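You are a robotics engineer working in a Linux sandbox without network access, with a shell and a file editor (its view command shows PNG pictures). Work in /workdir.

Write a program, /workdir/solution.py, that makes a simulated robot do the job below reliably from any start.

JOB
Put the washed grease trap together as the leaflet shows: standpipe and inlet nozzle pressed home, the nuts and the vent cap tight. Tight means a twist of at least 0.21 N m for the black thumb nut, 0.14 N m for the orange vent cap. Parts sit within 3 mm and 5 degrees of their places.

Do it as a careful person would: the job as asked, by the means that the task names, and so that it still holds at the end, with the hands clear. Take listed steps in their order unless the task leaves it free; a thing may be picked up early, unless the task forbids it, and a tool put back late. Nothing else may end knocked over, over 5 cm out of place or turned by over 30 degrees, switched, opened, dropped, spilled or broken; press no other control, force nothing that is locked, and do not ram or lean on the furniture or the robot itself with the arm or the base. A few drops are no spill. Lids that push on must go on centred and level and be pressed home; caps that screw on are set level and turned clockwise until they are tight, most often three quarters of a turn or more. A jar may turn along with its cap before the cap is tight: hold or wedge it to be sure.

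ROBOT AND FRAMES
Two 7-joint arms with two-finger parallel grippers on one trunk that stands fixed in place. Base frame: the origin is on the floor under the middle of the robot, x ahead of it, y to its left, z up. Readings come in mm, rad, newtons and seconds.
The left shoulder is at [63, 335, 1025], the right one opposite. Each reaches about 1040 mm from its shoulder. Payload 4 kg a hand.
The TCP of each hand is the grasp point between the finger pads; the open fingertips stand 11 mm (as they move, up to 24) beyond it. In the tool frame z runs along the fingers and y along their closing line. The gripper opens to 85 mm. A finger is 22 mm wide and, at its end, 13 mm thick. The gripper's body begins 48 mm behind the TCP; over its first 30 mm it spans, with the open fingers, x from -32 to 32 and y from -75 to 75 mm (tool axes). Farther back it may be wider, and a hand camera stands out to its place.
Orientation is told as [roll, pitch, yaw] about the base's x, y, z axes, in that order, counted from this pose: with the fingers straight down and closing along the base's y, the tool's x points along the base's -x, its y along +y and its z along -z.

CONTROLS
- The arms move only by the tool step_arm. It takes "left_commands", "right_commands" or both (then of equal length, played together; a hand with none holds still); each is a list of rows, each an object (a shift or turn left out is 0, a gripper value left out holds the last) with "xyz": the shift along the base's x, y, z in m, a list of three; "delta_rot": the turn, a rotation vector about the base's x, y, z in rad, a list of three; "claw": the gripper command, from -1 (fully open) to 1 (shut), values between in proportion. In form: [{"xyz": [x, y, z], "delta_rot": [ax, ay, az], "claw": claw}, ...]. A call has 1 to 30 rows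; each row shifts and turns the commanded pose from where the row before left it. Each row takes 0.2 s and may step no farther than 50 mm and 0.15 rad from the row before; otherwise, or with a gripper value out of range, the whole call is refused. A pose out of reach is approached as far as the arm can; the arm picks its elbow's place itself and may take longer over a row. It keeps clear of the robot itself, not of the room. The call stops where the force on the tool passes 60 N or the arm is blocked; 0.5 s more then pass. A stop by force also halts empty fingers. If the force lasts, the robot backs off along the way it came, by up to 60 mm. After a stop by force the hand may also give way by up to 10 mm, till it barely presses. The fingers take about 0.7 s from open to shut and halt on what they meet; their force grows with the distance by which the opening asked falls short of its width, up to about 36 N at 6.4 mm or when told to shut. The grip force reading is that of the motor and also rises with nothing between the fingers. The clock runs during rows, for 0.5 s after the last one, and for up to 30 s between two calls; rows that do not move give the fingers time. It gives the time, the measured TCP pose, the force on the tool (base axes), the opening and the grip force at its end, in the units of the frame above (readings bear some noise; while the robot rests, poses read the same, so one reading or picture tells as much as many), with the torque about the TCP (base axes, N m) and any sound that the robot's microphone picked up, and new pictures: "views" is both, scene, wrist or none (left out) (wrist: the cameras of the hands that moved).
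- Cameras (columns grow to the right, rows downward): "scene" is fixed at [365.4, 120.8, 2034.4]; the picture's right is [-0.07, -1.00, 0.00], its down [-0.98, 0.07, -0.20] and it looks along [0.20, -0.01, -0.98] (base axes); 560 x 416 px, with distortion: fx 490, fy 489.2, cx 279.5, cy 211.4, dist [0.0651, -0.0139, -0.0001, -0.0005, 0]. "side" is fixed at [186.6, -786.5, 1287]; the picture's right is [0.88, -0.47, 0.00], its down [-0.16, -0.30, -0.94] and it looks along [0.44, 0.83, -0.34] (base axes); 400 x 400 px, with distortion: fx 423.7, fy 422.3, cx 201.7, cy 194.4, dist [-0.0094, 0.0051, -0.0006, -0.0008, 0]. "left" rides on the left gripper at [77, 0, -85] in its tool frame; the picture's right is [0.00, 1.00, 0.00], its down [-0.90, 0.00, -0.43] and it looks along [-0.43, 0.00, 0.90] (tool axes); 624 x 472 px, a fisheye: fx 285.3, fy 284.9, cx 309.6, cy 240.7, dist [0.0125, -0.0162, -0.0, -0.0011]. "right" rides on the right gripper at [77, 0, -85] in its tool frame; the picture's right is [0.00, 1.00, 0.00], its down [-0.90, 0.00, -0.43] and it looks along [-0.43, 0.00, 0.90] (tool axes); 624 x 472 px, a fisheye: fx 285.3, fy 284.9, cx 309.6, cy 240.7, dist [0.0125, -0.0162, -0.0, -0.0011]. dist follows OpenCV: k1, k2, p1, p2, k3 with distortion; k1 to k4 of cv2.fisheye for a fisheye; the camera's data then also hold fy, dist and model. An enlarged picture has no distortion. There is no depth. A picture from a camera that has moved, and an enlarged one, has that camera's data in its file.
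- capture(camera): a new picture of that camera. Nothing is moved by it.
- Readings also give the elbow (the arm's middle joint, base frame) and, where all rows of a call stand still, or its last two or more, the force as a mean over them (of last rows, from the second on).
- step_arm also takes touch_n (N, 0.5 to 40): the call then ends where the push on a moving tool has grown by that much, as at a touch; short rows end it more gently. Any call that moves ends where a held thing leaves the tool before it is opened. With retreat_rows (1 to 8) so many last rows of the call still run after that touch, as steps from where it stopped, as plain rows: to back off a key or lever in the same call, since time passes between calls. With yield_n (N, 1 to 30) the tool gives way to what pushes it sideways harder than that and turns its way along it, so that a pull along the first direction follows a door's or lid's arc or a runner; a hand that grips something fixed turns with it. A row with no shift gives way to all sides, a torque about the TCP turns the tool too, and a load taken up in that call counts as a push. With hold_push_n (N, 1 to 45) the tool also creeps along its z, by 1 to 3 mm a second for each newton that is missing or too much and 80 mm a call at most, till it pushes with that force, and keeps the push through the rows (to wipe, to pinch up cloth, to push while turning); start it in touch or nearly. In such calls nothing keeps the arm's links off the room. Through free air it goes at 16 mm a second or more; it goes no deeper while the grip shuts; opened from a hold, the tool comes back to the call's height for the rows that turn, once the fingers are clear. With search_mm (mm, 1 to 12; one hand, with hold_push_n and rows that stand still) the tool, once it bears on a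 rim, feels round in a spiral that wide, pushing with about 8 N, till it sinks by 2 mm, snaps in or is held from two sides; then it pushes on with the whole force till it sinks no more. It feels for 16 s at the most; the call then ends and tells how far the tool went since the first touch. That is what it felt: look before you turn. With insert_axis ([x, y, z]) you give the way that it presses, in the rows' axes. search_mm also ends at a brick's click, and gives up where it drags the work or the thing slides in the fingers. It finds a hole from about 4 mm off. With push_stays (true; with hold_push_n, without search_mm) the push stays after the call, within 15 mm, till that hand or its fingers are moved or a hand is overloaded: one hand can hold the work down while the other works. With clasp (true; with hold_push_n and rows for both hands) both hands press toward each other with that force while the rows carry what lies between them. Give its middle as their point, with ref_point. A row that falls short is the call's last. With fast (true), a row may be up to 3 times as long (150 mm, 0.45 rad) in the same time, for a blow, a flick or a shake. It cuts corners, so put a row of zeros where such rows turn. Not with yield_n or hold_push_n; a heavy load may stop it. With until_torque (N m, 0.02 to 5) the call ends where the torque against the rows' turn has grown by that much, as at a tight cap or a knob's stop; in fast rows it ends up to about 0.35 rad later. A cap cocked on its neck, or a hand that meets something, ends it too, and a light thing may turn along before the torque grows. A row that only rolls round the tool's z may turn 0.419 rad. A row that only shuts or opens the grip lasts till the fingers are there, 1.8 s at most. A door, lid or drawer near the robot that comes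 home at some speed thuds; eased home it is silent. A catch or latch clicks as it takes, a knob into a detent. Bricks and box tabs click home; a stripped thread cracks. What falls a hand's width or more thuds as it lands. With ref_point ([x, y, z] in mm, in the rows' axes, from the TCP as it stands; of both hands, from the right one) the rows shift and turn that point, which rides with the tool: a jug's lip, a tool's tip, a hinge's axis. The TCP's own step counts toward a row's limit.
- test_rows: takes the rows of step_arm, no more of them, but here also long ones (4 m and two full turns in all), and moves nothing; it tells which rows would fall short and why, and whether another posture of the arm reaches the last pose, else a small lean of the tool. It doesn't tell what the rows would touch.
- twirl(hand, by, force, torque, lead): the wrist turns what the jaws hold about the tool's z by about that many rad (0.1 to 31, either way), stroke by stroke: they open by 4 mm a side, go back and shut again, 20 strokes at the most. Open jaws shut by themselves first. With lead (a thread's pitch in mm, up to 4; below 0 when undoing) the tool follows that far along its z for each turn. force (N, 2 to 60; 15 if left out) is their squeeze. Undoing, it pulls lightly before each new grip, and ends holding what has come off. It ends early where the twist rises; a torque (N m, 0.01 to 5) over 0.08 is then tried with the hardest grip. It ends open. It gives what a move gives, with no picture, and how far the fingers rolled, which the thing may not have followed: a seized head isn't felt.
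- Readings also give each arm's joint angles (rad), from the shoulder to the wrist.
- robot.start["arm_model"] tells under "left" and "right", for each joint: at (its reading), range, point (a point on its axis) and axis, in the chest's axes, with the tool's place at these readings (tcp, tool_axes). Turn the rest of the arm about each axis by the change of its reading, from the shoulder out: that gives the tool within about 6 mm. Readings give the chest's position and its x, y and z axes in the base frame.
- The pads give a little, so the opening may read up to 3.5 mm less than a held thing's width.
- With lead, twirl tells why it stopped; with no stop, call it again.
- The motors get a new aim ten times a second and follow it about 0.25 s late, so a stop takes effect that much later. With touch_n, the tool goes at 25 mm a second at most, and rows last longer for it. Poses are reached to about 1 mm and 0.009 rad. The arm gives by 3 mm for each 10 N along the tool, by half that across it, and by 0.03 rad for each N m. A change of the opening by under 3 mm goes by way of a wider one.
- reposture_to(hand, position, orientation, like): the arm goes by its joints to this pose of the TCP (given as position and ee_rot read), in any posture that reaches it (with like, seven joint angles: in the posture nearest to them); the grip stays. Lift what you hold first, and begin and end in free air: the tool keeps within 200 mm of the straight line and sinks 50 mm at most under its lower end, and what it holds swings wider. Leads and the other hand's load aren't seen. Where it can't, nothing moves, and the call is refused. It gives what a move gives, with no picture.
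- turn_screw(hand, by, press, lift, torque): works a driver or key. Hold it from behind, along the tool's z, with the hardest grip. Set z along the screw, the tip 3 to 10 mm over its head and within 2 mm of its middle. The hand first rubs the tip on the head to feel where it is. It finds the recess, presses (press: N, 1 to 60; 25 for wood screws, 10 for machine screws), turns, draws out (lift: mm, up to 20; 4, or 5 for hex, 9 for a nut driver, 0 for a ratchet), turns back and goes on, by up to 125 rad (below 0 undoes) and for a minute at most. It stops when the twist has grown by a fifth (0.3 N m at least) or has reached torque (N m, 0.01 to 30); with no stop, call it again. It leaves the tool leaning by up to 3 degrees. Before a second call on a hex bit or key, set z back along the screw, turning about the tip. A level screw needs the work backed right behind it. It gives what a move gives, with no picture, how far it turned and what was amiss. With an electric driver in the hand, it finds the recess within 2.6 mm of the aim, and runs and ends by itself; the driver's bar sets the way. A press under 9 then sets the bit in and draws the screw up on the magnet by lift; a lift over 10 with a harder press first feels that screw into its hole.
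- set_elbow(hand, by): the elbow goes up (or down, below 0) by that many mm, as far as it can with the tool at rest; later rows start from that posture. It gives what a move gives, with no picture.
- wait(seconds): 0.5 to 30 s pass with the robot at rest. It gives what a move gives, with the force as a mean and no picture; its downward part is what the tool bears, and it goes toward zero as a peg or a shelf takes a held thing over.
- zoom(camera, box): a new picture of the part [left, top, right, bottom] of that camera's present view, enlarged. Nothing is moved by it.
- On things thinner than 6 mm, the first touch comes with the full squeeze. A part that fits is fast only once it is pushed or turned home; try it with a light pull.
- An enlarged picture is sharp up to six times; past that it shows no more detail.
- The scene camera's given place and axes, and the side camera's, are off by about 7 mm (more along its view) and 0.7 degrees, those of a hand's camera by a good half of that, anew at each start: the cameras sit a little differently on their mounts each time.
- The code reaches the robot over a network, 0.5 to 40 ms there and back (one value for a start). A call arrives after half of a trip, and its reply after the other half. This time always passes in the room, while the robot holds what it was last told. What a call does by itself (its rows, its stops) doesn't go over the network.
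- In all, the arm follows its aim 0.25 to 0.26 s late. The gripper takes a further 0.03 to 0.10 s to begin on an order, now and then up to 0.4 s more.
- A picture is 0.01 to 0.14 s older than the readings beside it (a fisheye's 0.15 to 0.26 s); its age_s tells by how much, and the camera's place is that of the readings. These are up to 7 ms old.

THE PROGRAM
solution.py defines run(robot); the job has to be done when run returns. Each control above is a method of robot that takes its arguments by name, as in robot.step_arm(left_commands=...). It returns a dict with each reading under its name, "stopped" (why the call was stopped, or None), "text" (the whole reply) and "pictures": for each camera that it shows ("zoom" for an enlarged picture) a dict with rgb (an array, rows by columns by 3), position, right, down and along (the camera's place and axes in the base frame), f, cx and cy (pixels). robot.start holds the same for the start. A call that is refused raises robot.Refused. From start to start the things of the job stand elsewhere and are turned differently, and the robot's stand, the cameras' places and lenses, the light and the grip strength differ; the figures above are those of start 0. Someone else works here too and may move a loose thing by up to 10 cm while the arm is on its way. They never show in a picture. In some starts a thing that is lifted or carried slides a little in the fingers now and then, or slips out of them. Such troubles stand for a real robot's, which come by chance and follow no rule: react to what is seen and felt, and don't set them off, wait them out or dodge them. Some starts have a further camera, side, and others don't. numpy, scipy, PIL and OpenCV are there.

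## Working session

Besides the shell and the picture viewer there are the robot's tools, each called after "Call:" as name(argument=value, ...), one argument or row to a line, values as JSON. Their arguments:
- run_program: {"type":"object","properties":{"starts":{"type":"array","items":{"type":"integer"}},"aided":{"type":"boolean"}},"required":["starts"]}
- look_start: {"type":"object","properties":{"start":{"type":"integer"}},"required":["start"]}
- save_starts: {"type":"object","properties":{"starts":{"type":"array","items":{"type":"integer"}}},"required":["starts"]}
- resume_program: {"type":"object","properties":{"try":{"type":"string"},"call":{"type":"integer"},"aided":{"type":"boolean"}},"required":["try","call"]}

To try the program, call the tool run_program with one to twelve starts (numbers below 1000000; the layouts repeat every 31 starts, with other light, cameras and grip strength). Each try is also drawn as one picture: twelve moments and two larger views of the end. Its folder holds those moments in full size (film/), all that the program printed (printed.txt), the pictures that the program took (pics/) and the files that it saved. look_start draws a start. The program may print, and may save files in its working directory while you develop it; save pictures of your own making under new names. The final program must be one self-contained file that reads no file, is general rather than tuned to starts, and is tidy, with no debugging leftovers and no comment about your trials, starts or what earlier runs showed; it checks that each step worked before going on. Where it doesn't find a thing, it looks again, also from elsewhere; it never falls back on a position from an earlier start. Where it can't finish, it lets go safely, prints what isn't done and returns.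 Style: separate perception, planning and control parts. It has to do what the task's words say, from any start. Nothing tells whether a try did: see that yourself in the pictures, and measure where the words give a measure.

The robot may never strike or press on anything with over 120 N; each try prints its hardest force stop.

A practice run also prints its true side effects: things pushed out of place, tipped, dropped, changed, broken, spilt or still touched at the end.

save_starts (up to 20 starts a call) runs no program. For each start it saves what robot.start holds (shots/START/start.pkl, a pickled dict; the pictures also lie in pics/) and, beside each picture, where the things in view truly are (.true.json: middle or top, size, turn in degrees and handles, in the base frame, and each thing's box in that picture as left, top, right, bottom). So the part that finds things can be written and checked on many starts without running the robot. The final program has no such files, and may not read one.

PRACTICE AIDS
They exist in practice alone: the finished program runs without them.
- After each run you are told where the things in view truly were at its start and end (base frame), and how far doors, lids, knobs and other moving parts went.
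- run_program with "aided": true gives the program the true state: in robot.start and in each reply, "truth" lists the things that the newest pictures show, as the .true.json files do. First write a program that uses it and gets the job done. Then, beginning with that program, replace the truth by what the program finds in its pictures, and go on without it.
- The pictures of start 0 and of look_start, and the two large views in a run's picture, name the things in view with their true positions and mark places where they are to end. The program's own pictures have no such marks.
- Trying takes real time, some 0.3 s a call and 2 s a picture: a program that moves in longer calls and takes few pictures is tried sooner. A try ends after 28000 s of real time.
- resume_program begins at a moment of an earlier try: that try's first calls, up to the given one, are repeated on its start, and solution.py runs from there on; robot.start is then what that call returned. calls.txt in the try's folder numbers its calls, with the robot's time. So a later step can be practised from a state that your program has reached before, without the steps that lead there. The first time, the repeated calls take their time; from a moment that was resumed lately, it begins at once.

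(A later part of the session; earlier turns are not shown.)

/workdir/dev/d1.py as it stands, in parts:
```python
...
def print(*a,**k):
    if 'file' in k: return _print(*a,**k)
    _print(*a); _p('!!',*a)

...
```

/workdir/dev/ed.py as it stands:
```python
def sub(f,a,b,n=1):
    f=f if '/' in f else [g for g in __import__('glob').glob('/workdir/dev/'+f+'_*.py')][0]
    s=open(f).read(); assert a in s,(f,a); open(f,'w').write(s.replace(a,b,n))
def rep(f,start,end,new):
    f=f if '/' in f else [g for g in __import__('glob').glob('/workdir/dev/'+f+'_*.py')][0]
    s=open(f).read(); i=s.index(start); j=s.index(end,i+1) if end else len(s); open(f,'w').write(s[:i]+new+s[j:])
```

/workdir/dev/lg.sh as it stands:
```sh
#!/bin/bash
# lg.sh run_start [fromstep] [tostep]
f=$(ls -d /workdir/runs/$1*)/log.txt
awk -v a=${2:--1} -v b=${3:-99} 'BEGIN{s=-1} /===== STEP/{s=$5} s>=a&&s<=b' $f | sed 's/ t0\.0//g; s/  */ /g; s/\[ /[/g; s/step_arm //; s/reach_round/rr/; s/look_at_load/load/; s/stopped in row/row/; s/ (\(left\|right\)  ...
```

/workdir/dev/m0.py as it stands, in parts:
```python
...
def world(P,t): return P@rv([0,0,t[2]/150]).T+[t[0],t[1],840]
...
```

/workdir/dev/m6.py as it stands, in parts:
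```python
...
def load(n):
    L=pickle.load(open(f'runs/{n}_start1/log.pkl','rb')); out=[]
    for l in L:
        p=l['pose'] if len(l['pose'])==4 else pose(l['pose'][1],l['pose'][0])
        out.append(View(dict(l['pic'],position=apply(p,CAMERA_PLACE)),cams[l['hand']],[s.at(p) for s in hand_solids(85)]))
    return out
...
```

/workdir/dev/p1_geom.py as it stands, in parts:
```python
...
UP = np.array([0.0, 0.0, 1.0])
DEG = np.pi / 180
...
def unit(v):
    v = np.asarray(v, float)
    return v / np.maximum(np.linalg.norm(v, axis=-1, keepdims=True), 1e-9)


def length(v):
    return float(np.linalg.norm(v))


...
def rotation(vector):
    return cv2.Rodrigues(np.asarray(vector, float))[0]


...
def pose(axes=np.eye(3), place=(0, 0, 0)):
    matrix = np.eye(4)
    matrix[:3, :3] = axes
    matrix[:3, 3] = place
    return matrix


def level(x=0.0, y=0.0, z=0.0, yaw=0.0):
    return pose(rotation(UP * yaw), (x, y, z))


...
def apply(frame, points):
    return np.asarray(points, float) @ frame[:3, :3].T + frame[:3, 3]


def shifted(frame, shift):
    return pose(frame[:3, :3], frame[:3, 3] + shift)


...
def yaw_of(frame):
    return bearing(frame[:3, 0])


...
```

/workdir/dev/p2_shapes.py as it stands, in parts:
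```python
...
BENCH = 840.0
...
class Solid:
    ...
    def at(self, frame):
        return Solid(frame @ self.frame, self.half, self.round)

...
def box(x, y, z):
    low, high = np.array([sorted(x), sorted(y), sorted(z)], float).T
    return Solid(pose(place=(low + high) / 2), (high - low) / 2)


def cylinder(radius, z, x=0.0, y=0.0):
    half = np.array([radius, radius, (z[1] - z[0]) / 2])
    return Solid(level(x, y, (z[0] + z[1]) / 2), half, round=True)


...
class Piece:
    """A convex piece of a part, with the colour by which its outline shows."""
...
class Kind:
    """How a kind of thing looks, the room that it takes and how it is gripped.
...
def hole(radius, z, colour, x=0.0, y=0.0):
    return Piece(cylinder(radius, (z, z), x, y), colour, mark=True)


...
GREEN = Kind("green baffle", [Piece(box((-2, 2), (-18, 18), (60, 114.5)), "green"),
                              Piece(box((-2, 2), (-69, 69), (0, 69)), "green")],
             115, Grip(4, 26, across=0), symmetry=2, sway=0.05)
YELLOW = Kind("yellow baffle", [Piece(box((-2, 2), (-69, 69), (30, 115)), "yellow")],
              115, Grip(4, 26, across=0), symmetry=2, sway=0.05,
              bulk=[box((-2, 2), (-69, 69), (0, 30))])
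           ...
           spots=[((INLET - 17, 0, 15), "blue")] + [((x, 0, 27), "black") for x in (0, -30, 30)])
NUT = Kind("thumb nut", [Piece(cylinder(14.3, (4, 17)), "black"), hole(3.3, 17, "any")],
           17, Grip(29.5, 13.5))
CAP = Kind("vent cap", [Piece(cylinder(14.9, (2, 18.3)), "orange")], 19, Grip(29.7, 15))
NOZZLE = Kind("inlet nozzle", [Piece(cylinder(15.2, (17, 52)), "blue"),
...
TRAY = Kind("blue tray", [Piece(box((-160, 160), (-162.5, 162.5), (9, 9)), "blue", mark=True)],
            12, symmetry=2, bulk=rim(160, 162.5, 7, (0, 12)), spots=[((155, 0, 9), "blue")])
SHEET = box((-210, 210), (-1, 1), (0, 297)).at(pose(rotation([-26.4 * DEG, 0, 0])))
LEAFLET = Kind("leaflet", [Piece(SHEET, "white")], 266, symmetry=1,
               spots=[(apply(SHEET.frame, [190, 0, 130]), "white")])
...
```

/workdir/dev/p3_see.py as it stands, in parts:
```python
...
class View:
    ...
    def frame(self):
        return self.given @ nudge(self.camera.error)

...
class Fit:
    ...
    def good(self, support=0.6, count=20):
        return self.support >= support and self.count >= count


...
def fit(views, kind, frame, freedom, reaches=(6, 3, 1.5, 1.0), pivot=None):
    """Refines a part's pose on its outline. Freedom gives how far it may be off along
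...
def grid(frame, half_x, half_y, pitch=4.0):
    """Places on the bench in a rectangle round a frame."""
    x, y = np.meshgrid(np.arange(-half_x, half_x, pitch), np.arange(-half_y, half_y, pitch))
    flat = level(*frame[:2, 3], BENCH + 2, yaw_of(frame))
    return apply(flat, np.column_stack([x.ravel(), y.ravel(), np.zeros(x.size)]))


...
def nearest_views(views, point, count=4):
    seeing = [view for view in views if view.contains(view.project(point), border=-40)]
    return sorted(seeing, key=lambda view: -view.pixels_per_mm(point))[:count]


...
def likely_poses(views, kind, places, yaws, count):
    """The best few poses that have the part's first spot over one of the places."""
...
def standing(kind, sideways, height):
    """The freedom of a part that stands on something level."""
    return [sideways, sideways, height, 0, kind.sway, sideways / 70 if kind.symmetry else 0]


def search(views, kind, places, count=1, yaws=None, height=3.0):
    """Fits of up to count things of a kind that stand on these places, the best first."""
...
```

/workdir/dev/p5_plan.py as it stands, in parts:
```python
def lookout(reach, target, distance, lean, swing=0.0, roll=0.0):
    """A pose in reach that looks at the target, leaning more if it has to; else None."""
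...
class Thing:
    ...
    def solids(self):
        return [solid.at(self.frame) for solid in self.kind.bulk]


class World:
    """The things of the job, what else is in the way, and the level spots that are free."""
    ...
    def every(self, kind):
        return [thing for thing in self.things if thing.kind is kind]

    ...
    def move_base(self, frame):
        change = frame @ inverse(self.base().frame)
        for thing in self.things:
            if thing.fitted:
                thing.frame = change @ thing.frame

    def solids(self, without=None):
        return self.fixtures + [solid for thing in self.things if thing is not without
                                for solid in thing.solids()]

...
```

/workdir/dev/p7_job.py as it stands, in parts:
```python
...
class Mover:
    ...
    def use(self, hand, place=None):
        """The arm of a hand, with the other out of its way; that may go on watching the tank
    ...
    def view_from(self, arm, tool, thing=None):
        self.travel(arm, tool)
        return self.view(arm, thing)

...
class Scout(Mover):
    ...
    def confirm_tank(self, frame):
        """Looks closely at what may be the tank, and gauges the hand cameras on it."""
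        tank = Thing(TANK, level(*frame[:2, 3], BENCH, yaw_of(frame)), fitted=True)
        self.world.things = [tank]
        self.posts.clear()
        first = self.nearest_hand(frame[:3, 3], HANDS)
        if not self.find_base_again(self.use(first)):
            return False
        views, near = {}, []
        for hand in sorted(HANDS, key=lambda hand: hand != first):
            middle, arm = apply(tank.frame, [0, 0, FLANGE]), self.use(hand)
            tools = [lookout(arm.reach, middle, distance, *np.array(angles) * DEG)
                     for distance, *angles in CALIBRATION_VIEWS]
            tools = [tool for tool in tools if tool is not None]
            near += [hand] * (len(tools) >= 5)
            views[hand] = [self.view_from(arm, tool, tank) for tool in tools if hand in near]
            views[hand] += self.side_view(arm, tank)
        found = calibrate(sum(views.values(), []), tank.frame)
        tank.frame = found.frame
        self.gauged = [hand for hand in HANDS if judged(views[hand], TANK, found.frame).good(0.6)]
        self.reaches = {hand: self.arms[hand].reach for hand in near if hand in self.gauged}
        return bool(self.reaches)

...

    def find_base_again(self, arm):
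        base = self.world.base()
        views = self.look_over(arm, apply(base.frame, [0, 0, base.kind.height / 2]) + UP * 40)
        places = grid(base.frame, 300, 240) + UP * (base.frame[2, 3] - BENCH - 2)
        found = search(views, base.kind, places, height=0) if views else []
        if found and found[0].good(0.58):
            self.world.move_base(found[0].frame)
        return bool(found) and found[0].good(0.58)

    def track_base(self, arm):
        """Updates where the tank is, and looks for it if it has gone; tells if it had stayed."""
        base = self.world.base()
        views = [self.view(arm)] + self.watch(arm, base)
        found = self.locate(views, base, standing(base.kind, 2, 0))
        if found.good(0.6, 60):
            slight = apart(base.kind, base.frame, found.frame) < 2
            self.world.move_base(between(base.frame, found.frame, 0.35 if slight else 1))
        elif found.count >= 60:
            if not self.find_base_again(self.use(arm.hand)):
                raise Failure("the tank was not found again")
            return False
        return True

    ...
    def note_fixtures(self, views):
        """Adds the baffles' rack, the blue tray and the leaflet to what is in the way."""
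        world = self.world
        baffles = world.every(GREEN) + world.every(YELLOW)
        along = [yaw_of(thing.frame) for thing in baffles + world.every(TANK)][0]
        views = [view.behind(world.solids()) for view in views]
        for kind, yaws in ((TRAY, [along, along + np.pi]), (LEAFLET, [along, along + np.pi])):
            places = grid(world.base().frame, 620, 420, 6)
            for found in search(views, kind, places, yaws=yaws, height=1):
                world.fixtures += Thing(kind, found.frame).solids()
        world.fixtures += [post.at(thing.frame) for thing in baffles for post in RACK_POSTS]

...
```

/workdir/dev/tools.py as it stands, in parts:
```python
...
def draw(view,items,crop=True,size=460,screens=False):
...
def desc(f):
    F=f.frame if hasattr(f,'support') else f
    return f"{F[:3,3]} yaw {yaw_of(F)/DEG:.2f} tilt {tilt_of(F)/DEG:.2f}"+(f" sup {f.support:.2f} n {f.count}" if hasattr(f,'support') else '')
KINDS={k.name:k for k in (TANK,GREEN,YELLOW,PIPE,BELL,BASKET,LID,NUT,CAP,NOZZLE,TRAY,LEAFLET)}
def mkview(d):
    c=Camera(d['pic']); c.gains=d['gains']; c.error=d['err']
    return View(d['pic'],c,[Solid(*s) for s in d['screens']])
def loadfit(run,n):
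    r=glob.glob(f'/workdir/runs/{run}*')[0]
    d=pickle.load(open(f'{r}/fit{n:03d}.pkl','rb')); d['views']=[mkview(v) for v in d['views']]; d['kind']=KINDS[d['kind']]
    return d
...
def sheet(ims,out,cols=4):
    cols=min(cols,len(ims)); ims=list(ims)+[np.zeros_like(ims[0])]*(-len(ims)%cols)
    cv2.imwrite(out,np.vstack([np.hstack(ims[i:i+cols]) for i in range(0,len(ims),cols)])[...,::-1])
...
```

```bash
cd /workdir && dev/lg.sh 022_start2 -1 -1; dev/lg.sh 022_start2 7 12 | cut -c1-150 | head -130
```

```text
20/23 c10 search tank: ['(663.7,-74.0,842.0) y-86.3 s0.96 n186']
37/44 c17 search tank: ['(666.8,-70.6,840.0) y-85.8 s0.86 n288']
138/111 c70 calib (667.0,-71.7,840.0) y-86.0 0.9766551856104095 16 | err [-0. 0.3 0. ] y0.0 t0 [array([-2.86, -2.85, 1.23, 0.01, -0.01, 0.18]), array([-0.66, -0.06, -1.88
181/187 c97 search lid: ['(759.7,265.2,843.6) y-90.0 s0.96 n826']
181/202 c97 search yellow baffle: ['(631.6,-385.2,844.2) y90.0 t2.8 s0.90 n431']
181/221 c97 search green baffle: ['(631.7,-339.6,845.0) y90.0 t2.2 s0.74 n376', '(631.8,-293.8,840.5) y90.1 t2.4 s0.73 n378']
181/274 c97 search strainer basket: ['(782.3,-349.4,843.5) y0.1 s0.98 n512']
181/289 c97 search standpipe: ['(912.1,-431.6,840.7) y0.0 s0.88 n443']
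181/295 c97 search siphon bell: ['(661.2,-562.3,839.6) y0.0 s0.98 n295']
181/304 c97 search inlet nozzle: ['(595.0,-505.6,844.0) y0.0 s0.91 n291']
181/306 c97 search vent cap: ['(652.3,503.5,839.2) y0.0 s0.97 n200']
181/317 c97 search thumb nut: ['(592.1,265.2,844.5) y0.0 s0.95 n247', '(601.9,381.5,844.4) y0.0 s0.92 n244', '(627.7,124.0,843.7) y0.0 s0.94 n124', '(524.2,413.9,840.4) y
181/326 c97 search blue tray: ['(701.2,265.0,843.1) y90.0 s0.88 n1741']
181/335 c97 search leaflet: ['(537.7,662.4,842.1) y-90.1 s0.60 n330']
640/740 c443 ===== STEP 7 thumb nut at call 443
640/743 c443 PLAN thumb nut (627.7,124.0,843.7) y0.0 -> (575.9,27.3,970.0) y-85.9 left head -90 lean 30 cant 0 end -26 m23
648/748 c447 fit61 rr thumb nut (627.3,124.4,843.1) y0.0 s0.98 n56 d[-0.5 0.4 -0.6] | err [0.3 0.4 -0.4] t0
653/751 c451 fit62 rr thumb nut (627.3,124.5,841.8) y0.0 s0.97 n112 d[0.1 0. -1.3] | err [0.3 0.5 -1.7] t0
653/751 c451 fit63 rr thumb nut (627.4,124.4,841.9) y0.0 s0.93 n56 d[0.1 -0. 0.1] | err [0.4 0.4 -1.6] t0
658/755 c455 picked w 28.8 f 36.6
664/761 c458 fit64 load thumb nut (576.7,27.7,1012.0) y64.0 t0.7 s0.94 n62 d[-0.5 0.4 -1.5] | err [-1.2 0.7 -3.5] t0
666/765 c462 fit65 track_base lid (667.8,-70.7,964.8) y-86.0 s0.79 n363 d[-0.1 -0.2 0. ] | err [-0.2 0.3 -0.7] y0.0 t0
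669/768 c465 fit66 load thumb nut (577.6,28.1,989.9) y64.1 t0.4 s0.97 n62 d[-0.2 0.2 -1. ] | err [-0.4 0.1 -2.6] t0
673/772 c469 lower gap -1.9 xy [-0.3 -0.2] F [0.3, 0.6, 4.8]
676/775 c471 STROKE right lean 0 145..-75
688/781 c476 fit67 rr thumb nut (575.0,26.2,975.0) y64.1 s0.90 n62 d[-0.5 -0.9 0.9] | err [-1. -0.8 -0.5] t0
692/784 c480 fit68 rr thumb nut (575.3,26.4,975.5) y64.1 s0.92 n124 d[0.2 0.3 0.5] | err [-0.7 -0.6 0. ] t0
692/784 c480 fit69 rr thumb nut (575.2,26.5,975.4) y64.1 s0.97 n62 d[-0. 0. -0.1] | err [-0.8 -0.5 -0.1] t0
792/882 c521 # ['until_torque', 'fast'] row 10: the torque grew by the amount asked
803/894 c525 # ['until_torque'] row 13: the torque grew by the amount asked
807/898 c529 # ['until_torque'] row 3: the torque grew by the amount asked
812/903 c536 fit70 check thumb nut (575.8,26.7,970.1) y0.0 s0.90 n124 d[0.5 0.3 0.1] | err [-0.2 -0.3 0.6] t0
812/903 c536 ===== STEP 8 thumb nut at call 536
812/905 c536 PLAN thumb nut (592.1,265.2,844.5) y0.0 -> (758.3,-170.3,970.0) y-85.9 right head 45 lean 25 cant 0 end 19 m35
819/909 c540 fit71 rr thumb nut (591.1,264.8,842.8) y0.0 s0.85 n62 d[-1. -0.3 -1.7] | err [-0.9 -0.2 -0.7] t0
824/912 c544 fit72 rr thumb nut (591.3,264.7,841.4) y0.0 s0.44 n124 d[0.2 -0.2 -1.4] | err [-58.7 -17.3 -2.1] t0
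824/912 c544 fit73 rr thumb nut (591.1,264.8,842.8) y0.0 s0.00 n62 d[0. 0. 0.] | err [-58.9 -17.2 -0.7] t0
824/912 c544 !! the thumb nut is not between the fingers; looking again
842/925 c553 search thumb nut: ['(651.6,283.3,839.9) y0.0 s1.00 n124']
842/926 c553 PLAN thumb nut (651.6,283.3,839.9) y0.0 -> (758.3,-170.3,970.0) y-85.9 right head 45 lean 35 cant 0 end 19 m35
858/934 c559 fit74 rr thumb nut (649.7,282.1,839.8) y0.0 s0.98 n51 d[-1.9 -1.2 -0.1] | err [-0.3 0.1 -3.7] t0
863/938 c563 fit75 rr thumb nut (649.8,282.0,840.4) y0.0 s0.95 n102 d[0. -0.1 0.6] | err [-0.2 -0. -3.1] t0
863/938 c563 fit76 rr thumb nut (649.7,281.8,840.8) y0.0 s0.92 n51 d[-0.1 -0.1 0.4] | err [-0.3 -0.2 -2.7] t0
870/943 c570 picked w 29.3 f 36.5
876/950 c573 fit77 load thumb nut (760.2,-168.3,1016.5) y-25.6 t0.6 s0.88 n51 d[0.1 0.3 1.2] | err [-0.7 -0.3 -3. ] t1
885/959 c579 fit78 track_base lid (667.5,-70.3,964.8) y-86.0 s0.88 n288 d[-0.3 0.3 0. ] | err [-0.5 0.7 0.3] y0.0 t0
888/962 c582 fit79 load thumb nut (759.8,-167.2,995.0) y-25.6 t0.2 s0.80 n51 d[-0. 0.4 1.4] | err [-0.2 -0.2 -2.5] t1
897/970 c592 lower gap -2.7 xy [0.1 -0.4] F [-0.3, 0.1, -0.4]
899/972 c594 STROKE right lean 35 83..-57
909/977 c599 fit80 rr thumb nut (758.0,-170.5,972.7) y-25.7 s0.84 n51 d[-0.3 0.1 -0.6] | err [-1. -0.5 -2.8] t0
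913/980 c603 fit81 rr thumb nut (757.8,-170.5,971.3) y-25.7 s0.74 n102 d[-0.1 -0. -1.3] | err [-1.2 -0.5 -4.2] t0
913/980 c603 fit82 rr thumb nut (757.8,-170.5,971.6) y-25.7 s0.73 n51 d[-0.1 -0. 0.3] | err [-1.2 -0.5 -3.9] t0
1080/1154 c669 # ['until_torque'] row 12: the torque grew by the amount asked
1087/1161 c673 # ['until_torque'] row 9: the torque grew by the amount asked
1090/1165 c677 # ['until_torque'] row 2: the torque grew by the amount asked
1096/1170 c684 fit83 check thumb nut (757.5,-170.8,967.2) y0.0 s0.74 n102 d[-0.3 -0.3 -2.8] | err [-0.5 0.2 -2.3] t0
1106/1176 c690 fit84 track_base lid (667.3,-70.7,964.8) y-86.0 s0.87 n313 d[-0.4 -0.2 0. ] | err [-0.7 0.3 0.3] y-0.0 t0
1106/1176 c690 ===== STEP 9 thumb nut at call 690
1106/1178 c690 PLAN thumb nut (601.9,381.5,844.4) y0.0 -> (743.2,39.2,970.0) y-85.9 left head 75 lean 25 cant 0 end -26 m30
1123/1187 c696 fit85 rr thumb nut (601.8,380.9,843.8) y0.0 s0.90 n62 d[-0.1 -0.6 -0.6] | err [-0.2 -0.1 0.3] t0
1128/1190 c700 fit86 rr thumb nut (601.9,380.7,842.7) y0.0 s0.93 n124 d[0.1 -0.2 -1.1] | err [-0.1 -0.3 -0.8] t0
1128/1191 c700 fit87 rr thumb nut (602.0,380.5,842.4) y0.0 s0.92 n62 d[0.1 -0.2 -0.3] | err [0. -0.5 -1.1] t0
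1132/1194 c704 picked w 28.6 f 36.9
1140/1201 c707 fit88 load thumb nut (740.3,38.2,1012.8) y-100.5 t1.7 s0.93 n60 d[-1.1 0.3 -1.2] | err [-1.4 0.1 -2.7] t0
1150/1212 c713 fit89 track_base lid (667.2,-71.2,964.8) y-85.9 s0.75 n244 d[-0.3 -0.6 0. ] | err [-0.8 -0.2 0.3] y0.1 t0
1152/1216 c716 fit90 load thumb nut (740.5,38.4,991.9) y-100.5 t1.7 s0.93 n60 d[-1.3 0.2 -1.3] | err [-1.3 0.3 -2.6] t0
1157/1220 c720 # ['touch_n'] row 8: touch
1157/1220 c720 lower gap 4.2 xy [0.4 0.3] F [-0.2, 1.5, -0.5]
1160/1224 c721 # ['hold_push_n', 'search_mm', 'insert_axis'] the left tool went since the first touch: [-0.8, -0.6, -6.8] row 5: it sank and bears aga
1160/1225 c722 lower gap -2.8 xy [-0.5 0. ] F [-0.9, -0.9, 1.2]
1163/1228 c724 STROKE left lean 35 37..-83
1173/1234 c729 fit91 rr thumb nut (743.3,38.9,972.8) y-101.3 s0.76 n51 d[0.8 -0.1 -0.4] | err [-0.7 -0.1 -2.7] t0
1177/1237 c733 fit92 rr thumb nut (743.2,38.9,974.4) y-101.3 s0.77 n102 d[-0.2 0. 1.6] | err [-0.8 -0.1 -1.1] t0
1177/1237 c733 fit93 rr thumb nut (743.0,38.8,974.3) y-101.3 s0.78 n51 d[-0.2 -0. -0.1] | err [-1. -0.2 -1.2] t0
1351/1456 c809 # ['until_torque'] row 5: the torque grew by the amount asked
1360/1470 c813 # ['until_torque'] row 18: the torque grew by the amount asked
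1365/1477 c817 # ['until_torque'] row 3: the torque grew by the amount asked
1371/1483 c824 fit94 check thumb nut (742.2,39.7,966.9) y0.0 s0.81 n102 d[-1. 0.8 -3.1] | err [0.2 -0.3 -2.6] t0
1380/1491 c830 fit95 track_base lid (666.6,-71.1,964.8) y-85.9 s0.93 n151 d[-0.9 -0.3 0. ] | err [-0.4 -1.1 0.3] y0.1 t0
1380/1491 c830 !! the thumb nut is not quite in its place; trying again
1380/1492 c830 STROKE left lean 30 37..-83
1392/1500 c835 fit96 rr thumb nut (742.3,40.0,966.3) y0.0 s0.79 n62 d[0.2 0.4 -0.6] | err [0.3 0. -3.2] t0
1396/1503 c839 fit97 rr thumb nut (742.3,40.0,966.2) y0.0 s0.80 n117 d[-0. -0. -0.1] | err [0.3 -0. -3.3] t0
1396/1503 c839 fit98 rr thumb nut (742.3,39.6,966.6) y0.0 s0.79 n62 d[-0. -0.3 0.3] | err [0.3 -0.4 -2.9] t0
1402/1509 c844 # ['until_torque'] row 5: the torque grew by the amount asked
1406/1515 c848 # ['until_torque'] row 3: the torque grew by the amount asked
1410/1521 c852 # ['until_torque'] row 3: the torque grew by the amount asked
1416/1526 c859 fit99 check thumb nut (742.2,38.9,966.1) y0.0 s0.75 n115 d[-0.1 -1.1 -3.9] | err [-0.8 -0.1 -3.4] t0
1426/1536 c865 fit100 track_base lid (666.7,-71.1,964.8) y-85.9 s0.90 n165 d[-0.5 -0.2 0. ] | err [-0.3 -1.1 0.3] y0.1 t0
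1426/1536 c865 !! the thumb nut is not quite in its place; trying again
1426/1537 c865 STROKE left lean 30 36..-84
1437/1545 c870 fit101 rr thumb nut (742.2,39.6,966.6) y0.0 s0.73 n62 d[-0. 0.7 0.5] | err [-0.8 0.6 -2.9] t0
1441/1550 c874 fit102 rr thumb nut (742.4,39.8,968.1) y0.0 s0.78 n124 d[0.1 0.2 1.5] | err [-0.6 0.8 -1.4] t0
1441/1550 c874 fit103 rr thumb nut (742.0,39.8,968.0) y0.0 s0.84 n62 d[-0.3 0. -0.2] | err [-1. 0.8 -1.5] t0
1447/1555 c879 # ['until_torque'] row 3: the torque grew by the amount asked
1451/1561 c883 # ['until_torque'] row 3: the torque grew by the amount asked
1455/1567 c887 # ['until_torque'] row 3: the torque grew by the amount asked
1460/1574 c894 fit104 check thumb nut (741.6,39.2,965.8) y0.0 s0.85 n106 d[-0.8 -0.6 -4.2] | err [-1.4 -0.8 -3.7] t0
1470/1585 c900 fit105 track_base lid (666.2,-70.5,964.8) y-86.2 s0.91 n160 d[-0.8 0.5 0. ] | err [-0.8 -0.5 0.3] y-0.2 t0
1470/1585 c900 !! the thumb nut is not quite in its place; trying again
1470/1585 c900 STROKE left lean 30 36..-84
1482/1597 c905 fit106 rr thumb nut (742.1,40.1,965.6) y0.0 s0.80 n55 d[0.5 0.9 -0.2] | err [-0.9 0.1 -3.9] t0
1486/1603 c909 fit107 rr thumb nut (742.1,40.0,966.8) y0.0 s0.80 n124 d[-0. -0.2 1.3] | err [-0.9 -0. -2.7] t0
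1486/1603 c909 fit108 rr thumb nut (742.0,40.1,966.9) y0.0 s0.81 n62 d[-0.1 0.1 0.1] | err [-1. 0.1 -2.6] t0
1491/1613 c913 # ['until_torque'] row 3: the torque grew by the amount asked
1495/1624 c917 # ['until_torque'] row 3: the torque grew by the amount asked
1498/1634 c921 # ['until_torque'] row 3: the torque grew by the amount asked
1504/1644 c928 fit109 check thumb nut (742.1,38.9,966.1) y0.0 s0.72 n116 d[0. -1.1 -3.9] | err [-0.9 -1.1 -3.4] t0
1513/1656 c934 fit110 track_base lid (666.8,-70.9,964.8) y-85.8 s0.90 n168 d[0.1 -0.1 0. ] | err [-0.2 -0.9 0.3] y0.2 t0
1513/1656 c934 !! the thumb nut is not quite in its place; trying again
1513/1656 c934 STROKE left lean 30 36..-84
1524/1670 c939 fit111 rr thumb nut (742.3,40.3,966.1) y0.0 s0.76 n54 d[0.2 1.5 0. ] | err [-0.7 0.3 -3.4] t0
1528/1676 c943 fit112 rr thumb nut (742.4,40.2,966.7) y0.0 s0.80 n124 d[0. -0.1 0.6] | err [-0.6 0.2 -2.8] t0
1528/1676 c943 fit113 rr thumb nut (742.2,40.0,966.9) y0.0 s0.84 n62 d[-0.2 -0.2 0.2] | err [-0.8 0. -2.6] t0
1537/1694 c948 # ['until_torque'] row 10: the torque grew by the amount asked
1544/1714 c952 # ['until_torque'] row 7: the torque grew by the amount asked
1549/1727 c956 # ['until_torque'] row 5: the torque grew by the amount asked
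1554/1736 c963 fit114 check thumb nut (742.3,39.5,967.5) y0.0 s0.73 n124 d[-0.1 -0.7 -2.5] | err [-0.7 -0.5 -2. ] t0
1564/1748 c969 fit115 track_base lid (666.1,-70.6,964.8) y-86.1 s0.95 n177 d[-0.6 0.2 0. ] | err [-0.9 -0.6 0.3] y-0.1 t0
1564/1748 c969 ===== STEP 10 thumb nut at call 969
1564/1749 c969 PLAN thumb nut (524.2,413.9,840.4) y0.0 -> (589.4,-182.4,970.0) y-85.9 left head -15 lean 15 cant 0 end -41 m25
1571/1757 c973 fit116 rr thumb nut (524.1,413.1,841.0) y0.0 s0.86 n58 d[-0.1 -0.7 0.6] | err [0.1 0.1 1.5] t0
1576/1764 c977 fit117 rr thumb nut (524.1,413.2,839.9) y0.0 s0.82 n112 d[-0. 0. -1.1] | err [0.1 0.2 0.4] t0
1576/1764 c977 fit118 rr thumb nut (524.5,413.1,840.5) y0.0 s0.87 n54 d[0.4 -0.1 0.5] | err [0.5 0.1 1. ] t0
1580/1771 c981 picked w 30.0 f 37.1
1587/1785 c984 fit119 load thumb nut (588.4,-180.7,1016.0) y-26.0 t0.3 s0.87 n62 d[0.3 -0.4 1.6] | err [0.4 -0.6 1.5] t0
1589/1791 c988 fit120 track_base lid (667.1,-69.8,964.8) y-86.1 s0.96 n195 d[0.6 0.9 0. ] | err [0.1 0.2 0.3] y-0.1 t0
1592/1797 c991 fit121 load thumb nut (590.3,-181.6,992.6) y-26.0 t1.2 s0.85 n62 d[-0.1 -0. 1.8] | err [-0.5 -0.7 1.1] t0
1596/1806 c994 lower gap 1.1 xy [0.5 -0.6] F [1.0, -1.1, 5.1]
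1598/1811 c996 STROKE right lean 0 126..-94
1611/1824 c1001 fit122 rr thumb nut (589.6,-182.1,976.1) y-26.0 s0.92 n62 d[-0.4 0.6 -1. ] | err [-0.4 -0.1 0.6] t0
1615/1830 c1005 fit123 rr thumb nut (589.3,-182.2,975.8) y-26.0 s0.92 n124 d[-0.3 -0.1 -0.3] | err [-0.7 -0.2 0.3] t0
1615/1830 c1005 fit124 rr thumb nut (588.9,-182.4,975.5) y-26.0 s0.94 n62 d[-0.4 -0.2 -0.4] | err [-1.1 -0.4 -0. ] t0
1708/2067 c1046 # ['until_torque', 'fast'] row 10: the torque grew by the amount asked
1719/2093 c1050 # ['until_torque'] row 11: the torque grew by the amount asked
1724/2106 c1054 # ['until_torque'] row 5: the torque grew by the amount asked
1729/2117 c1061 fit125 check thumb nut (589.5,-182.5,969.9) y0.0 s0.95 n124 d[0.2 -0.3 -0.1] | err [-0.5 -0.5 0.4] t0
1729/2117 c1061 ===== STEP 11 vent cap at call 1061
1729/2119 c1061 PLAN vent cap (652.3,503.5,839.2) y0.0 -> (672.9,-158.2,972.3) y-86.0 None
1729/2120 c1061 PLAN vent cap (632.3,-294.7,844.8) y45.2 -> (672.9,-158.2,972.3) y-86.0 right head 30 lean 10 cant 0 end 19 m34
1729/2121 c1061 PLAN vent cap (652.3,503.5,839.2) y0.0 -> (632.3,-294.7,844.8) y45.2 None
1729/2123 c1061 PLAN vent cap (632.1,-294.9,844.0) y90.0 -> (672.9,-158.2,972.3) y-86.0 right head 30 lean 10 cant 0 end 19 m34
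1729/2124 c1061 PLAN vent cap (652.3,503.5,839.2) y0.0 -> (632.1,-294.9,844.0) y90.0 None
1729/2125 c1061 PLAN vent cap (630.6,-340.1,844.9) y90.1 -> (672.9,-158.2,972.3) y-86.0 right head 0 lean 10 cant 0 end 19 m35
```

```bash
cd /workdir && python3 dev/tools.py 022_start2 74 81 83 94 104 70
```

```text
(no output)
```

View /workdir/v/f.png

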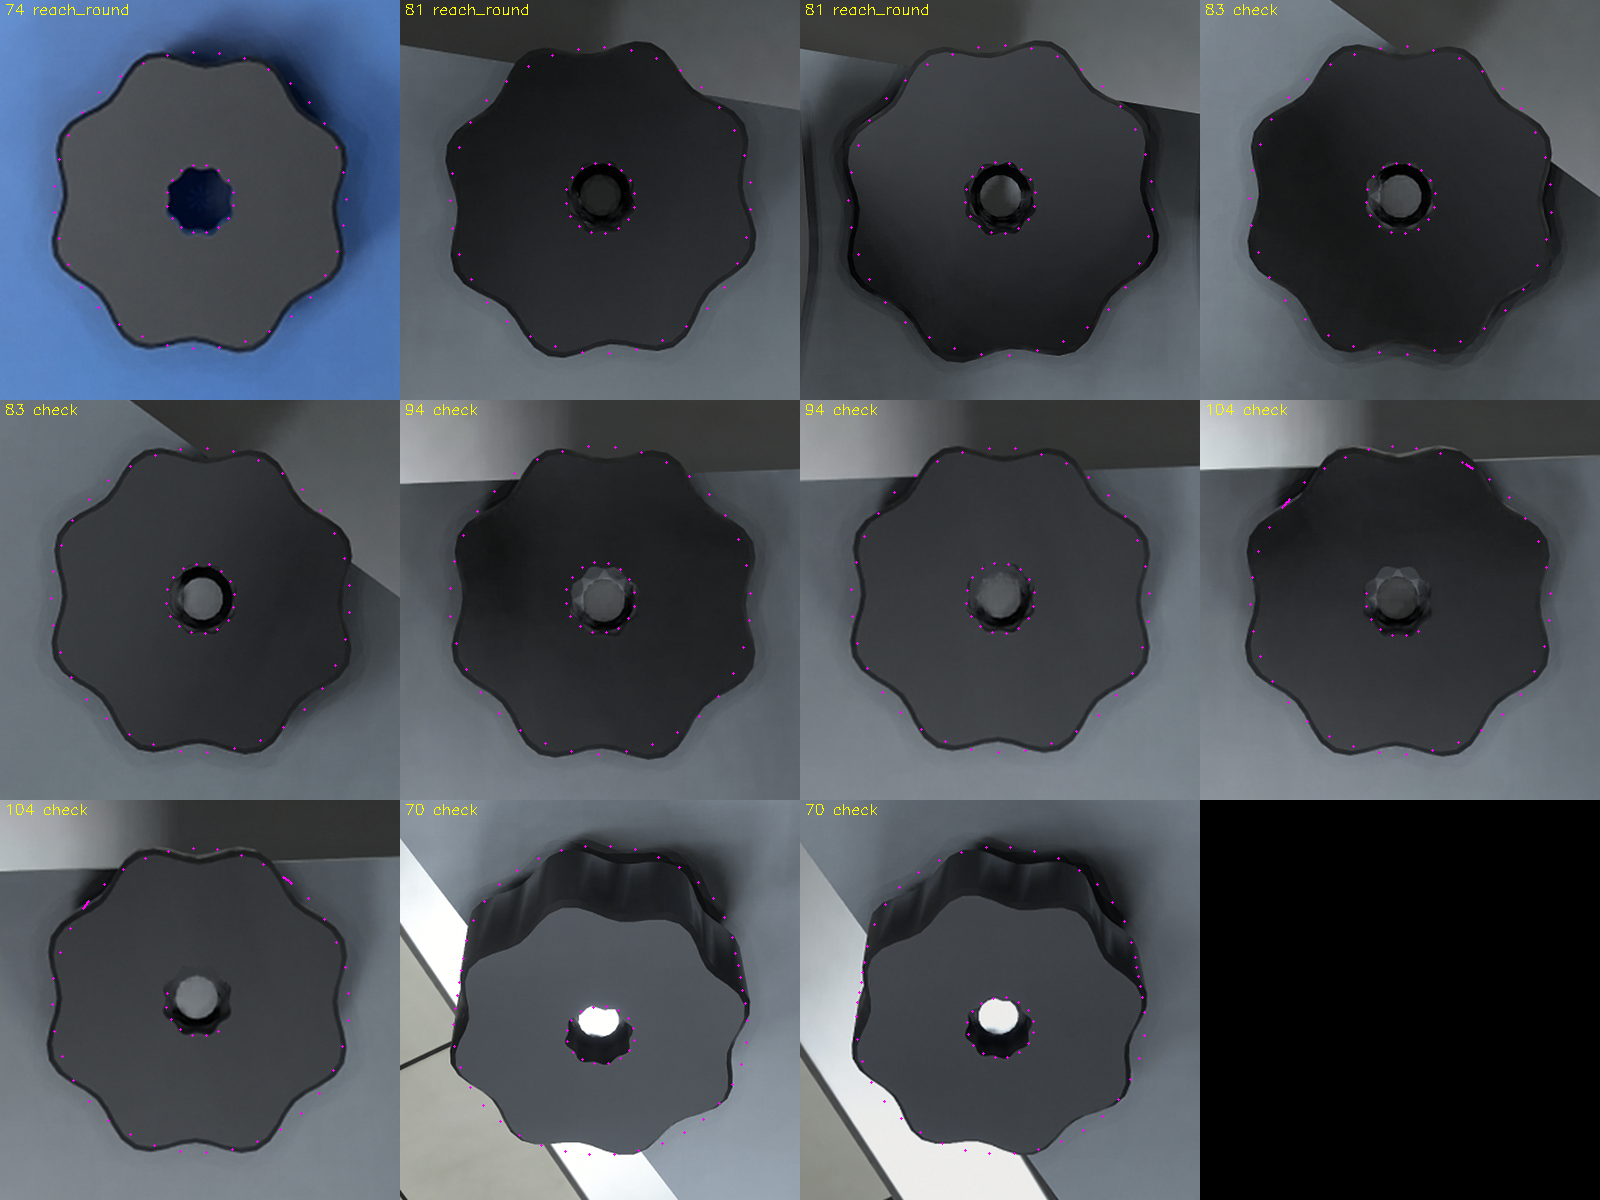

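```bash
cd /workdir && cat > /tmp/a.py <<'E'
import sys; sys.path[:0]=['/workdir/dev']
from tools import *
import re
data=[]
for run in ('022_start2','022_start10','022_start15'):
    for f in sorted(glob.glob(f'/workdir/runs/{run}/fit*.pkl')):
        n=int(f[-7:-4]); d=loadfit(run,n)
        if d['kind'].name not in ('thumb nut','vent cap') or not d['truth']: continue
        key='nut' if 'nut' in d['kind'].name else 'cap'
        ts=[t for t in d['truth'] if key in t['name']]
        if not ts: continue
        c=apply(d['frame'],[0,0,d['kind'].height/2]); t=min(ts,key=lambda t:length(np.array(t['centre'])-c))
        if length(np.array(t['centre'])-c)>8 or d['who']=='look_at_load' or d['opts']: continue
        data.append((run,n,d,np.array(t['centre'],float),key))
for key,rs in (('nut',(14.3,14.1,13.9)),('cap',(14.9,14.7))):
  for r in rs:
    if key=='nut': K=Kind("thumb nut",[Piece(cylinder(r,(4,17)),"black"),hole(3.3,17,"any")],17)
    else: K=Kind("vent cap", [Piece(cylinder(r, (2, 18.3)), "orange")], 19)
    out=[]
    for run,n,d,c,k in data:
        if k!=key: continue
        f=fit(d['views'],K,d['start'],[3,3,3,0,0,0])
        v=d['views'][-1]; ang=np.degrees(np.arccos(unit(v.eye-c)[2]))
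        out.append([ang,*(apply(f.frame,[0,0,K.height/2])-c),f.support])
    o=np.array(out)
    for lo,hi in ((0,12),(12,25),(25,60)):
        m=(o[:,0]>=lo)&(o[:,0]<hi)
        if m.any(): print(key,r,lo,m.sum(),o[m,1:].mean(0),o[m,1:].std(0))
E
python3 /tmp/a.py
```

```text
nut 14.3 0 32 [-0.42 -0.12 -1.76  0.84] [0.52 0.4  1.91 0.08]
nut 14.3 12 11 [-0.12 -0.27  0.41  0.88] [0.53 0.47 0.89 0.05]
nut 14.3 25 30 [-0.56 -0.23  0.06  0.9 ] [0.45 0.36 0.61 0.06]
nut 14.1 0 32 [-0.37 -0.11 -0.68  0.84] [0.52 0.38 1.58 0.1 ]
nut 14.1 12 11 [ 0.12 -0.02  1.28  0.9 ] [0.42 0.42 1.15 0.05]
nut 14.1 25 30 [-0.21 -0.33  0.72  0.91] [0.53 0.34 0.77 0.06]
nut 13.9 0 32 [-0.22 -0.1   0.92  0.82] [0.55 0.35 1.56 0.09]
nut 13.9 12 11 [0.36 0.19 2.07 0.88] [0.52 0.48 1.44 0.05]
nut 13.9 25 30 [ 0.18 -0.39  1.45  0.91] [0.6  0.47 0.92 0.07]
cap 14.9 0 2 [-0.43 -0.26 -2.64  0.9 ] [0.08 0.53 0.4  0.1 ]
cap 14.9 12 2 [ 0.1  -0.49 -0.67  0.97] [0.22 0.74 0.45 0.01]
cap 14.9 25 6 [-0.07 -0.71 -0.55  0.94] [0.39 0.33 0.34 0.04]
cap 14.7 0 2 [-0.04  0.02  0.45  0.89] [0.01 0.33 0.29 0.11]
cap 14.7 12 2 [ 0.38 -0.2   0.35  0.96] [0.36 0.51 0.19 0.01]
cap 14.7 25 6 [ 0.52 -0.83  0.67  0.95] [0.46 0.36 0.3  0.05]
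```

```bash
cd /workdir && cat > /tmp/e.py <<'E'
import sys; sys.path[:0]=['/workdir/dev']
from ed import *
sub('p2','cylinder(14.3, (4, 17))','cylinder(14.15, (4, 17))')
sub('p2','cylinder(14.9, (2, 18.3))','cylinder(14.75, (2, 18.3))')
sub('p7','if not self.find_base_again(self.use(first)):','if not self.find_base_again(self.use(first), leeway=10):')
rep('p7','    def find_base_again','    def track_base','''    def find_base_again(self, arm, leeway=0.0):
        """Searches round where the tank was; leeway allows for a camera not yet gauged."""
        base = self.world.base()
        top, height = apply(base.frame, [0, 0, base.kind.height]), base.frame[2, 3]
        places = grid(base.frame, 300, 240) + UP * (height - BENCH - 2)
        for distance, lean, short in ((320, 20, 70), (420, 25, 70), (400, 45, 0)):
            target = top - short * unit((top - arm.reach.shoulder) * [1, 1, 0])
            tool = lookout(arm.reach, target, distance, lean * DEG, -0.2)
            views = [] if tool is None else [self.view_from(arm, tool)]
            for found in search(views, base.kind, places, height=leeway) if views else []:
                if found.good(0.58):
                    self.world.move_base(level(*found.frame[:2, 3], height, yaw_of(found.frame)))
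                    return True
        return False

''')
rep('p7','        for kind, yaws in ((TRAY','        world.fixtures += [post','''        tank = world.base().frame
        behind = shifted(tank, 220 * np.sign(tank[:3, 1] @ tank[:3, 3]) * tank[:3, 1])
        for kind, places in ((TRAY, grid(tank, 620, 420, 6)), (LEAFLET, grid(behind, 380, 150, 6))):
            for found in search(views, kind, places, yaws=[along, along + np.pi], height=1):
                world.fixtures += Thing(kind, found.frame).solids()
''')
E
python3 /tmp/e.py; cat > /tmp/a.py <<'E'
import sys; sys.path[:0]=['/workdir/dev']
from tools import *
import resource
for run in ('022_start2','022_start10','022_start15','021_start1','021_start3'):
    st=pickle.load(open(f'/workdir/runs/{run}/state00.pkl','rb'))
    w=World(); w.things=[Thing(KINDS[n],F,b) for n,F,b in st['things']]
    vs=[mkview(d) for d in pickle.load(open(sorted(glob.glob(f'/workdir/runs/{run}/survey*.pkl'))[0],'rb'))]
    baffles = w.every(GREEN) + w.every(YELLOW); along=yaw_of(baffles[0].frame)
    tank=w.base().frame
    behind = shifted(tank, 220 * np.sign(tank[:3, 1] @ tank[:3, 3]) * tank[:3, 1])
    vs=[v.behind(w.solids()) for v in vs]
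    t=time.time()
    ps=likely_poses(vs,LEAFLET,grid(behind,380,150,6),[along,along+np.pi],5)
    print(run,'tank',desc(tank))
    fs=[fit(nearest_views(vs,apply(p,LEAFLET.spot)),LEAFLET,p,standing(LEAFLET,10,1),(30,7,4,2,1.2)) for p in ps]
    for p,f in zip(ps,fs): print('  ',desc(p),'->',desc(f))
    print(time.time()-t,resource.getrusage(0).ru_maxrss/1e3)
    if run=='022_start2':
        sheet([draw(v,[(LEAFLET,fs[0].frame)],False,500) for v in vs[2:8]],'/workdir/v/f.png',3)
E
python3 /tmp/a.py; grep -h -i -A3 leaflet shots/2/pics/000_scene.true.json | head -20
```

```text
022_start2 tank [666.99 -71.71 840.  ] yaw -85.96 tilt 0.00
   [ 839.99 -111.42  842.  ] yaw -89.97 tilt 0.00 -> [ 842.38 -108.19  833.03] yaw -89.81 tilt 0.00 sup 0.52 n 555
   [840.54  51.03 842.  ] yaw -89.97 tilt 0.00 -> [835.19  53.77 846.57] yaw -89.79 tilt 0.00 sup 0.52 n 523
   [ 839.5  -189.64  842.  ] yaw -89.97 tilt 0.00 -> [ 839.63 -188.78  842.01] yaw -89.82 tilt 0.00 sup 0.48 n 216
   [ 754.44 -177.61  842.  ] yaw -89.97 tilt 0.00 -> [ 772.7  -176.06  841.87] yaw -97.27 tilt 0.00 sup 0.76 n 108
   [ 837.81 -165.7   842.  ] yaw -89.97 tilt 0.00 -> [ 839.49 -156.4   842.07] yaw -89.82 tilt 0.00 sup 0.51 n 203
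4.487525224685669 192.668
022_start10 tank [ 394.3  -514.91  840.  ] yaw -132.91 tilt 0.00
   [ 513.67 -669.46  842.  ] yaw -134.84 tilt 0.00 -> [ 515.99 -666.02  846.38] yaw -134.76 tilt 0.00 sup 0.69 n 539
   [ 595.68 -590.04  842.  ] yaw -134.84 tilt 0.00 -> [ 594.48 -586.8   846.34] yaw -134.76 tilt 0.00 sup 0.57 n 574
   [ 571.17 -616.41  842.  ] yaw -134.84 tilt 0.00 -> [ 555.41 -626.13  846.48] yaw -134.81 tilt 0.00 sup 0.61 n 549
   [ 538.49 -651.57  842.  ] yaw -134.84 tilt 0.00 -> [ 515.96 -666.05  846.38] yaw -134.76 tilt 0.00 sup 0.69 n 539
   [ 640.61 -541.7   842.  ] yaw -134.84 tilt 0.00 -> [ 648.47 -532.15  846.42] yaw -134.71 tilt 0.00 sup 0.41 n 575
3.8922886848449707 231.148
022_start15 tank [575.   -30.55 840.  ] yaw -90.31 tilt 0.00
   [790.13  21.4  842.  ] yaw -89.91 tilt 0.00 -> [786.68  15.97 845.75] yaw -89.88 tilt 0.00 sup 0.60 n 885
   [789.93 -14.6  842.  ] yaw -89.91 tilt 0.00 -> [786.68 -11.58 845.81] yaw -89.86 tilt 0.00 sup 0.59 n 899
   [789.74 -50.6  842.  ] yaw -89.91 tilt 0.00 -> [787.01 -61.51 845.63] yaw -89.89 tilt 0.00 sup 0.73 n 867
   [790.56  99.4  842.  ] yaw -89.91 tilt 0.00 -> [786.43 102.82 845.53] yaw -89.80 tilt 0.00 sup 0.54 n 1111
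   [790.26  45.4  842.  ] yaw -89.91 tilt 0.00 -> [786.63  35.06 845.76] yaw -89.89 tilt 0.00 sup 0.55 n 864
4.569430112838745 264.28
021_start1 tank [599.52  16.1  840.  ] yaw -93.40 tilt 0.00
   [791.1   -9.27 842.  ] yaw -89.89 tilt 0.00 -> [788.2  -11.46 846.08] yaw -89.76 tilt 0.00 sup 0.71 n 908
   [791.16  92.91 842.  ] yaw -89.89 tilt 0.00 -> [787.62  77.61 846.05] yaw -89.86 tilt 0.00 sup 0.54 n 903
   [792.23 110.87 842.  ] yaw -89.89 tilt 0.00 -> [797.01 119.81 831.75] yaw -89.72 tilt 0.00 sup 0.51 n 832
   [ 794.43 -163.84  842.  ] yaw 90.11 tilt 0.00 -> [ 792.11 -164.46  842.77] yaw 90.53 tilt 0.00 sup 0.41 n 1158
   [772.77 -14.19 842.  ] yaw -89.89 tilt 0.00 -> [788.2  -11.45 846.07] yaw -89.76 tilt 0.00 sup 0.71 n 908
4.976194620132446 271.192
021_start3 tank [615.53  71.49 840.  ] yaw -92.41 tilt 0.00
   [791.61  39.96 842.  ] yaw -89.67 tilt 0.00 -> [793.76  40.51 836.54] yaw -89.65 tilt 0.00 sup 0.58 n 1161
   [792.37  57.94 842.  ] yaw -89.67 tilt 0.00 -> [793.88  40.56 836.31] yaw -89.66 tilt 0.00 sup 0.58 n 1162
   [789.14 124.13 842.  ] yaw -89.67 tilt 0.00 -> [793.67 121.43 835.46] yaw -89.81 tilt 0.00 sup 0.50 n 907
   [790.15 148.11 842.  ] yaw -89.67 tilt 0.00 -> [794.85 151.85 833.2 ] yaw -89.76 tilt 0.00 sup 0.54 n 884
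   [790.61  15.98 842.  ] yaw -89.67 tilt 0.00 -> [793.66  40.49 836.72] yaw -89.64 tilt 0.00 sup 0.59 n 1160
5.08320164680481 271.192
```

```bash
cd /workdir && cat > /tmp/e.py <<'E'
import sys; sys.path[:0]=['/workdir/dev']
from ed import *
rep('p2','SHEET = box','RACK_POSTS','''SHEET = box((-210, 210), (-1, 1), (0, 297)).at(pose(rotation([-26.4 * DEG, 0, 0]), (0, 0, 4)))
LEAFLET = Kind("leaflet", [Piece(SHEET, "white")], 270, symmetry=1, least=200,
               spots=[(apply(SHEET.frame, [x, 0, z]), "white")
                      for z in (130, 40) for x in (198, -198)])
''')
E
python3 /tmp/e.py; python3 /tmp/a.py
```

```text
022_start2 tank [666.99 -71.71 840.  ] yaw -85.96 tilt 0.00
   [ 840.41 -109.4   842.  ] yaw -89.97 tilt 0.00 -> [ 835.84 -106.68  842.54] yaw -89.80 tilt 0.00 sup 0.68 n 549
   [834.55  58.6  842.  ] yaw -89.97 tilt 0.00 -> [835.14  61.34 842.58] yaw -89.81 tilt 0.00 sup 0.46 n 520
   [837.57 100.92 842.  ] yaw -89.97 tilt 0.00 -> [835.52 102.36 842.56] yaw -90.04 tilt 0.00 sup 0.56 n 504
   [835.88 124.86 842.  ] yaw -89.97 tilt 0.00 -> [835.1  123.35 842.56] yaw -89.85 tilt 0.00 sup 0.39 n 495
   [1099.22 -149.62  842.  ] yaw 90.03 tilt 0.00 -> [1119.45 -154.96  833.83] yaw 90.12 tilt 0.00 sup 0.43 n 547
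3.4887571334838867 193.396
022_start10 tank [ 394.3  -514.91  840.  ] yaw -132.91 tilt 0.00
   [ 515.23 -668.18  842.  ] yaw -134.84 tilt 0.00 -> [ 516.15 -665.82  842.41] yaw -134.76 tilt 0.00 sup 0.69 n 539
   [ 455.56 -661.87  842.  ] yaw -134.84 tilt 0.00 -> [ 454.54 -643.71  842.12] yaw -138.02 tilt 0.00 sup 0.39 n 393
   [ 621.44 -553.91  842.  ] yaw -134.84 tilt 0.00 -> [ 628.47 -552.19  842.45] yaw -134.68 tilt 0.00 sup 0.45 n 574
   [ 588.56 -351.33  842.  ] yaw -134.84 tilt 0.00 -> [ 585.79 -355.5   841.95] yaw -134.86 tilt 0.00 sup 0.38 n 512
   [ 429.81 -654.32  842.  ] yaw -134.84 tilt 0.00 -> [ 449.59 -637.17  843.85] yaw -139.79 tilt 0.00 sup 0.41 n 393
2.848111867904663 230.9
022_start15 tank [575.   -30.55 840.  ] yaw -90.31 tilt 0.00
   [789.76 -36.6  842.  ] yaw -89.91 tilt 0.00 -> [787.03 -61.3  841.61] yaw -89.86 tilt 0.00 sup 0.73 n 867
   [789.86 -18.6  842.  ] yaw -89.91 tilt 0.00 -> [786.68 -17.47 841.83] yaw -89.86 tilt 0.00 sup 0.60 n 908
   [789.99   5.4  842.  ] yaw -89.91 tilt 0.00 -> [786.81  -3.23 841.65] yaw -89.85 tilt 0.00 sup 0.62 n 903
   [895.9  -89.44 842.  ] yaw 90.09 tilt 0.00 -> [898.27 -89.5  840.91] yaw 90.88 tilt 0.00 sup 0.24 n 925
   [784.97 185.43 842.  ] yaw -89.91 tilt 0.00 -> [798.87 201.04 841.43] yaw -94.43 tilt 0.00 sup 0.36 n 1012
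3.4086530208587646 257.168
021_start1 tank [599.52  16.1  840.  ] yaw -93.40 tilt 0.00
   [790.37 -13.25 842.  ] yaw -89.89 tilt 0.00 -> [788.18 -11.46 842.09] yaw -89.76 tilt 0.00 sup 0.71 n 908
   [785.81  11.06 842.  ] yaw -89.89 tilt 0.00 -> [788.18 -11.46 842.09] yaw -89.76 tilt 0.00 sup 0.71 n 908
   [785.93 215.42 842.  ] yaw -89.89 tilt 0.00 -> [787.   214.39 842.09] yaw -89.77 tilt 0.00 sup 0.41 n 1081
   [790.14 185.11 842.  ] yaw -89.89 tilt 0.00 -> [787.28 181.4  841.84] yaw -89.69 tilt 0.00 sup 0.49 n 1055
   [787.   233.39 842.  ] yaw -89.89 tilt 0.00 -> [787.1  235.3  841.88] yaw -89.77 tilt 0.00 sup 0.39 n 1047
4.061588764190674 264.08
021_start3 tank [615.53  71.49 840.  ] yaw -92.41 tilt 0.00
   [791.32  41.96 842.  ] yaw -89.67 tilt 0.00 -> [790.45  39.4  837.98] yaw -89.54 tilt 0.00 sup 0.60 n 1151
   [788.59 120.14 842.  ] yaw -89.67 tilt 0.00 -> [786.26 116.39 843.21] yaw -89.79 tilt 0.00 sup 0.57 n 940
   [789.6  144.12 842.  ] yaw -89.67 tilt 0.00 -> [786.15 136.77 843.2 ] yaw -89.77 tilt 0.00 sup 0.52 n 930
   [786.12 204.32 842.  ] yaw -89.67 tilt 0.00 -> [786.65 203.12 842.47] yaw -89.50 tilt 0.00 sup 0.51 n 872
   [790.61 168.1  842.  ] yaw -89.67 tilt 0.00 -> [786.16 171.84 842.97] yaw -89.76 tilt 0.00 sup 0.52 n 909
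4.470292568206787 264.08
```

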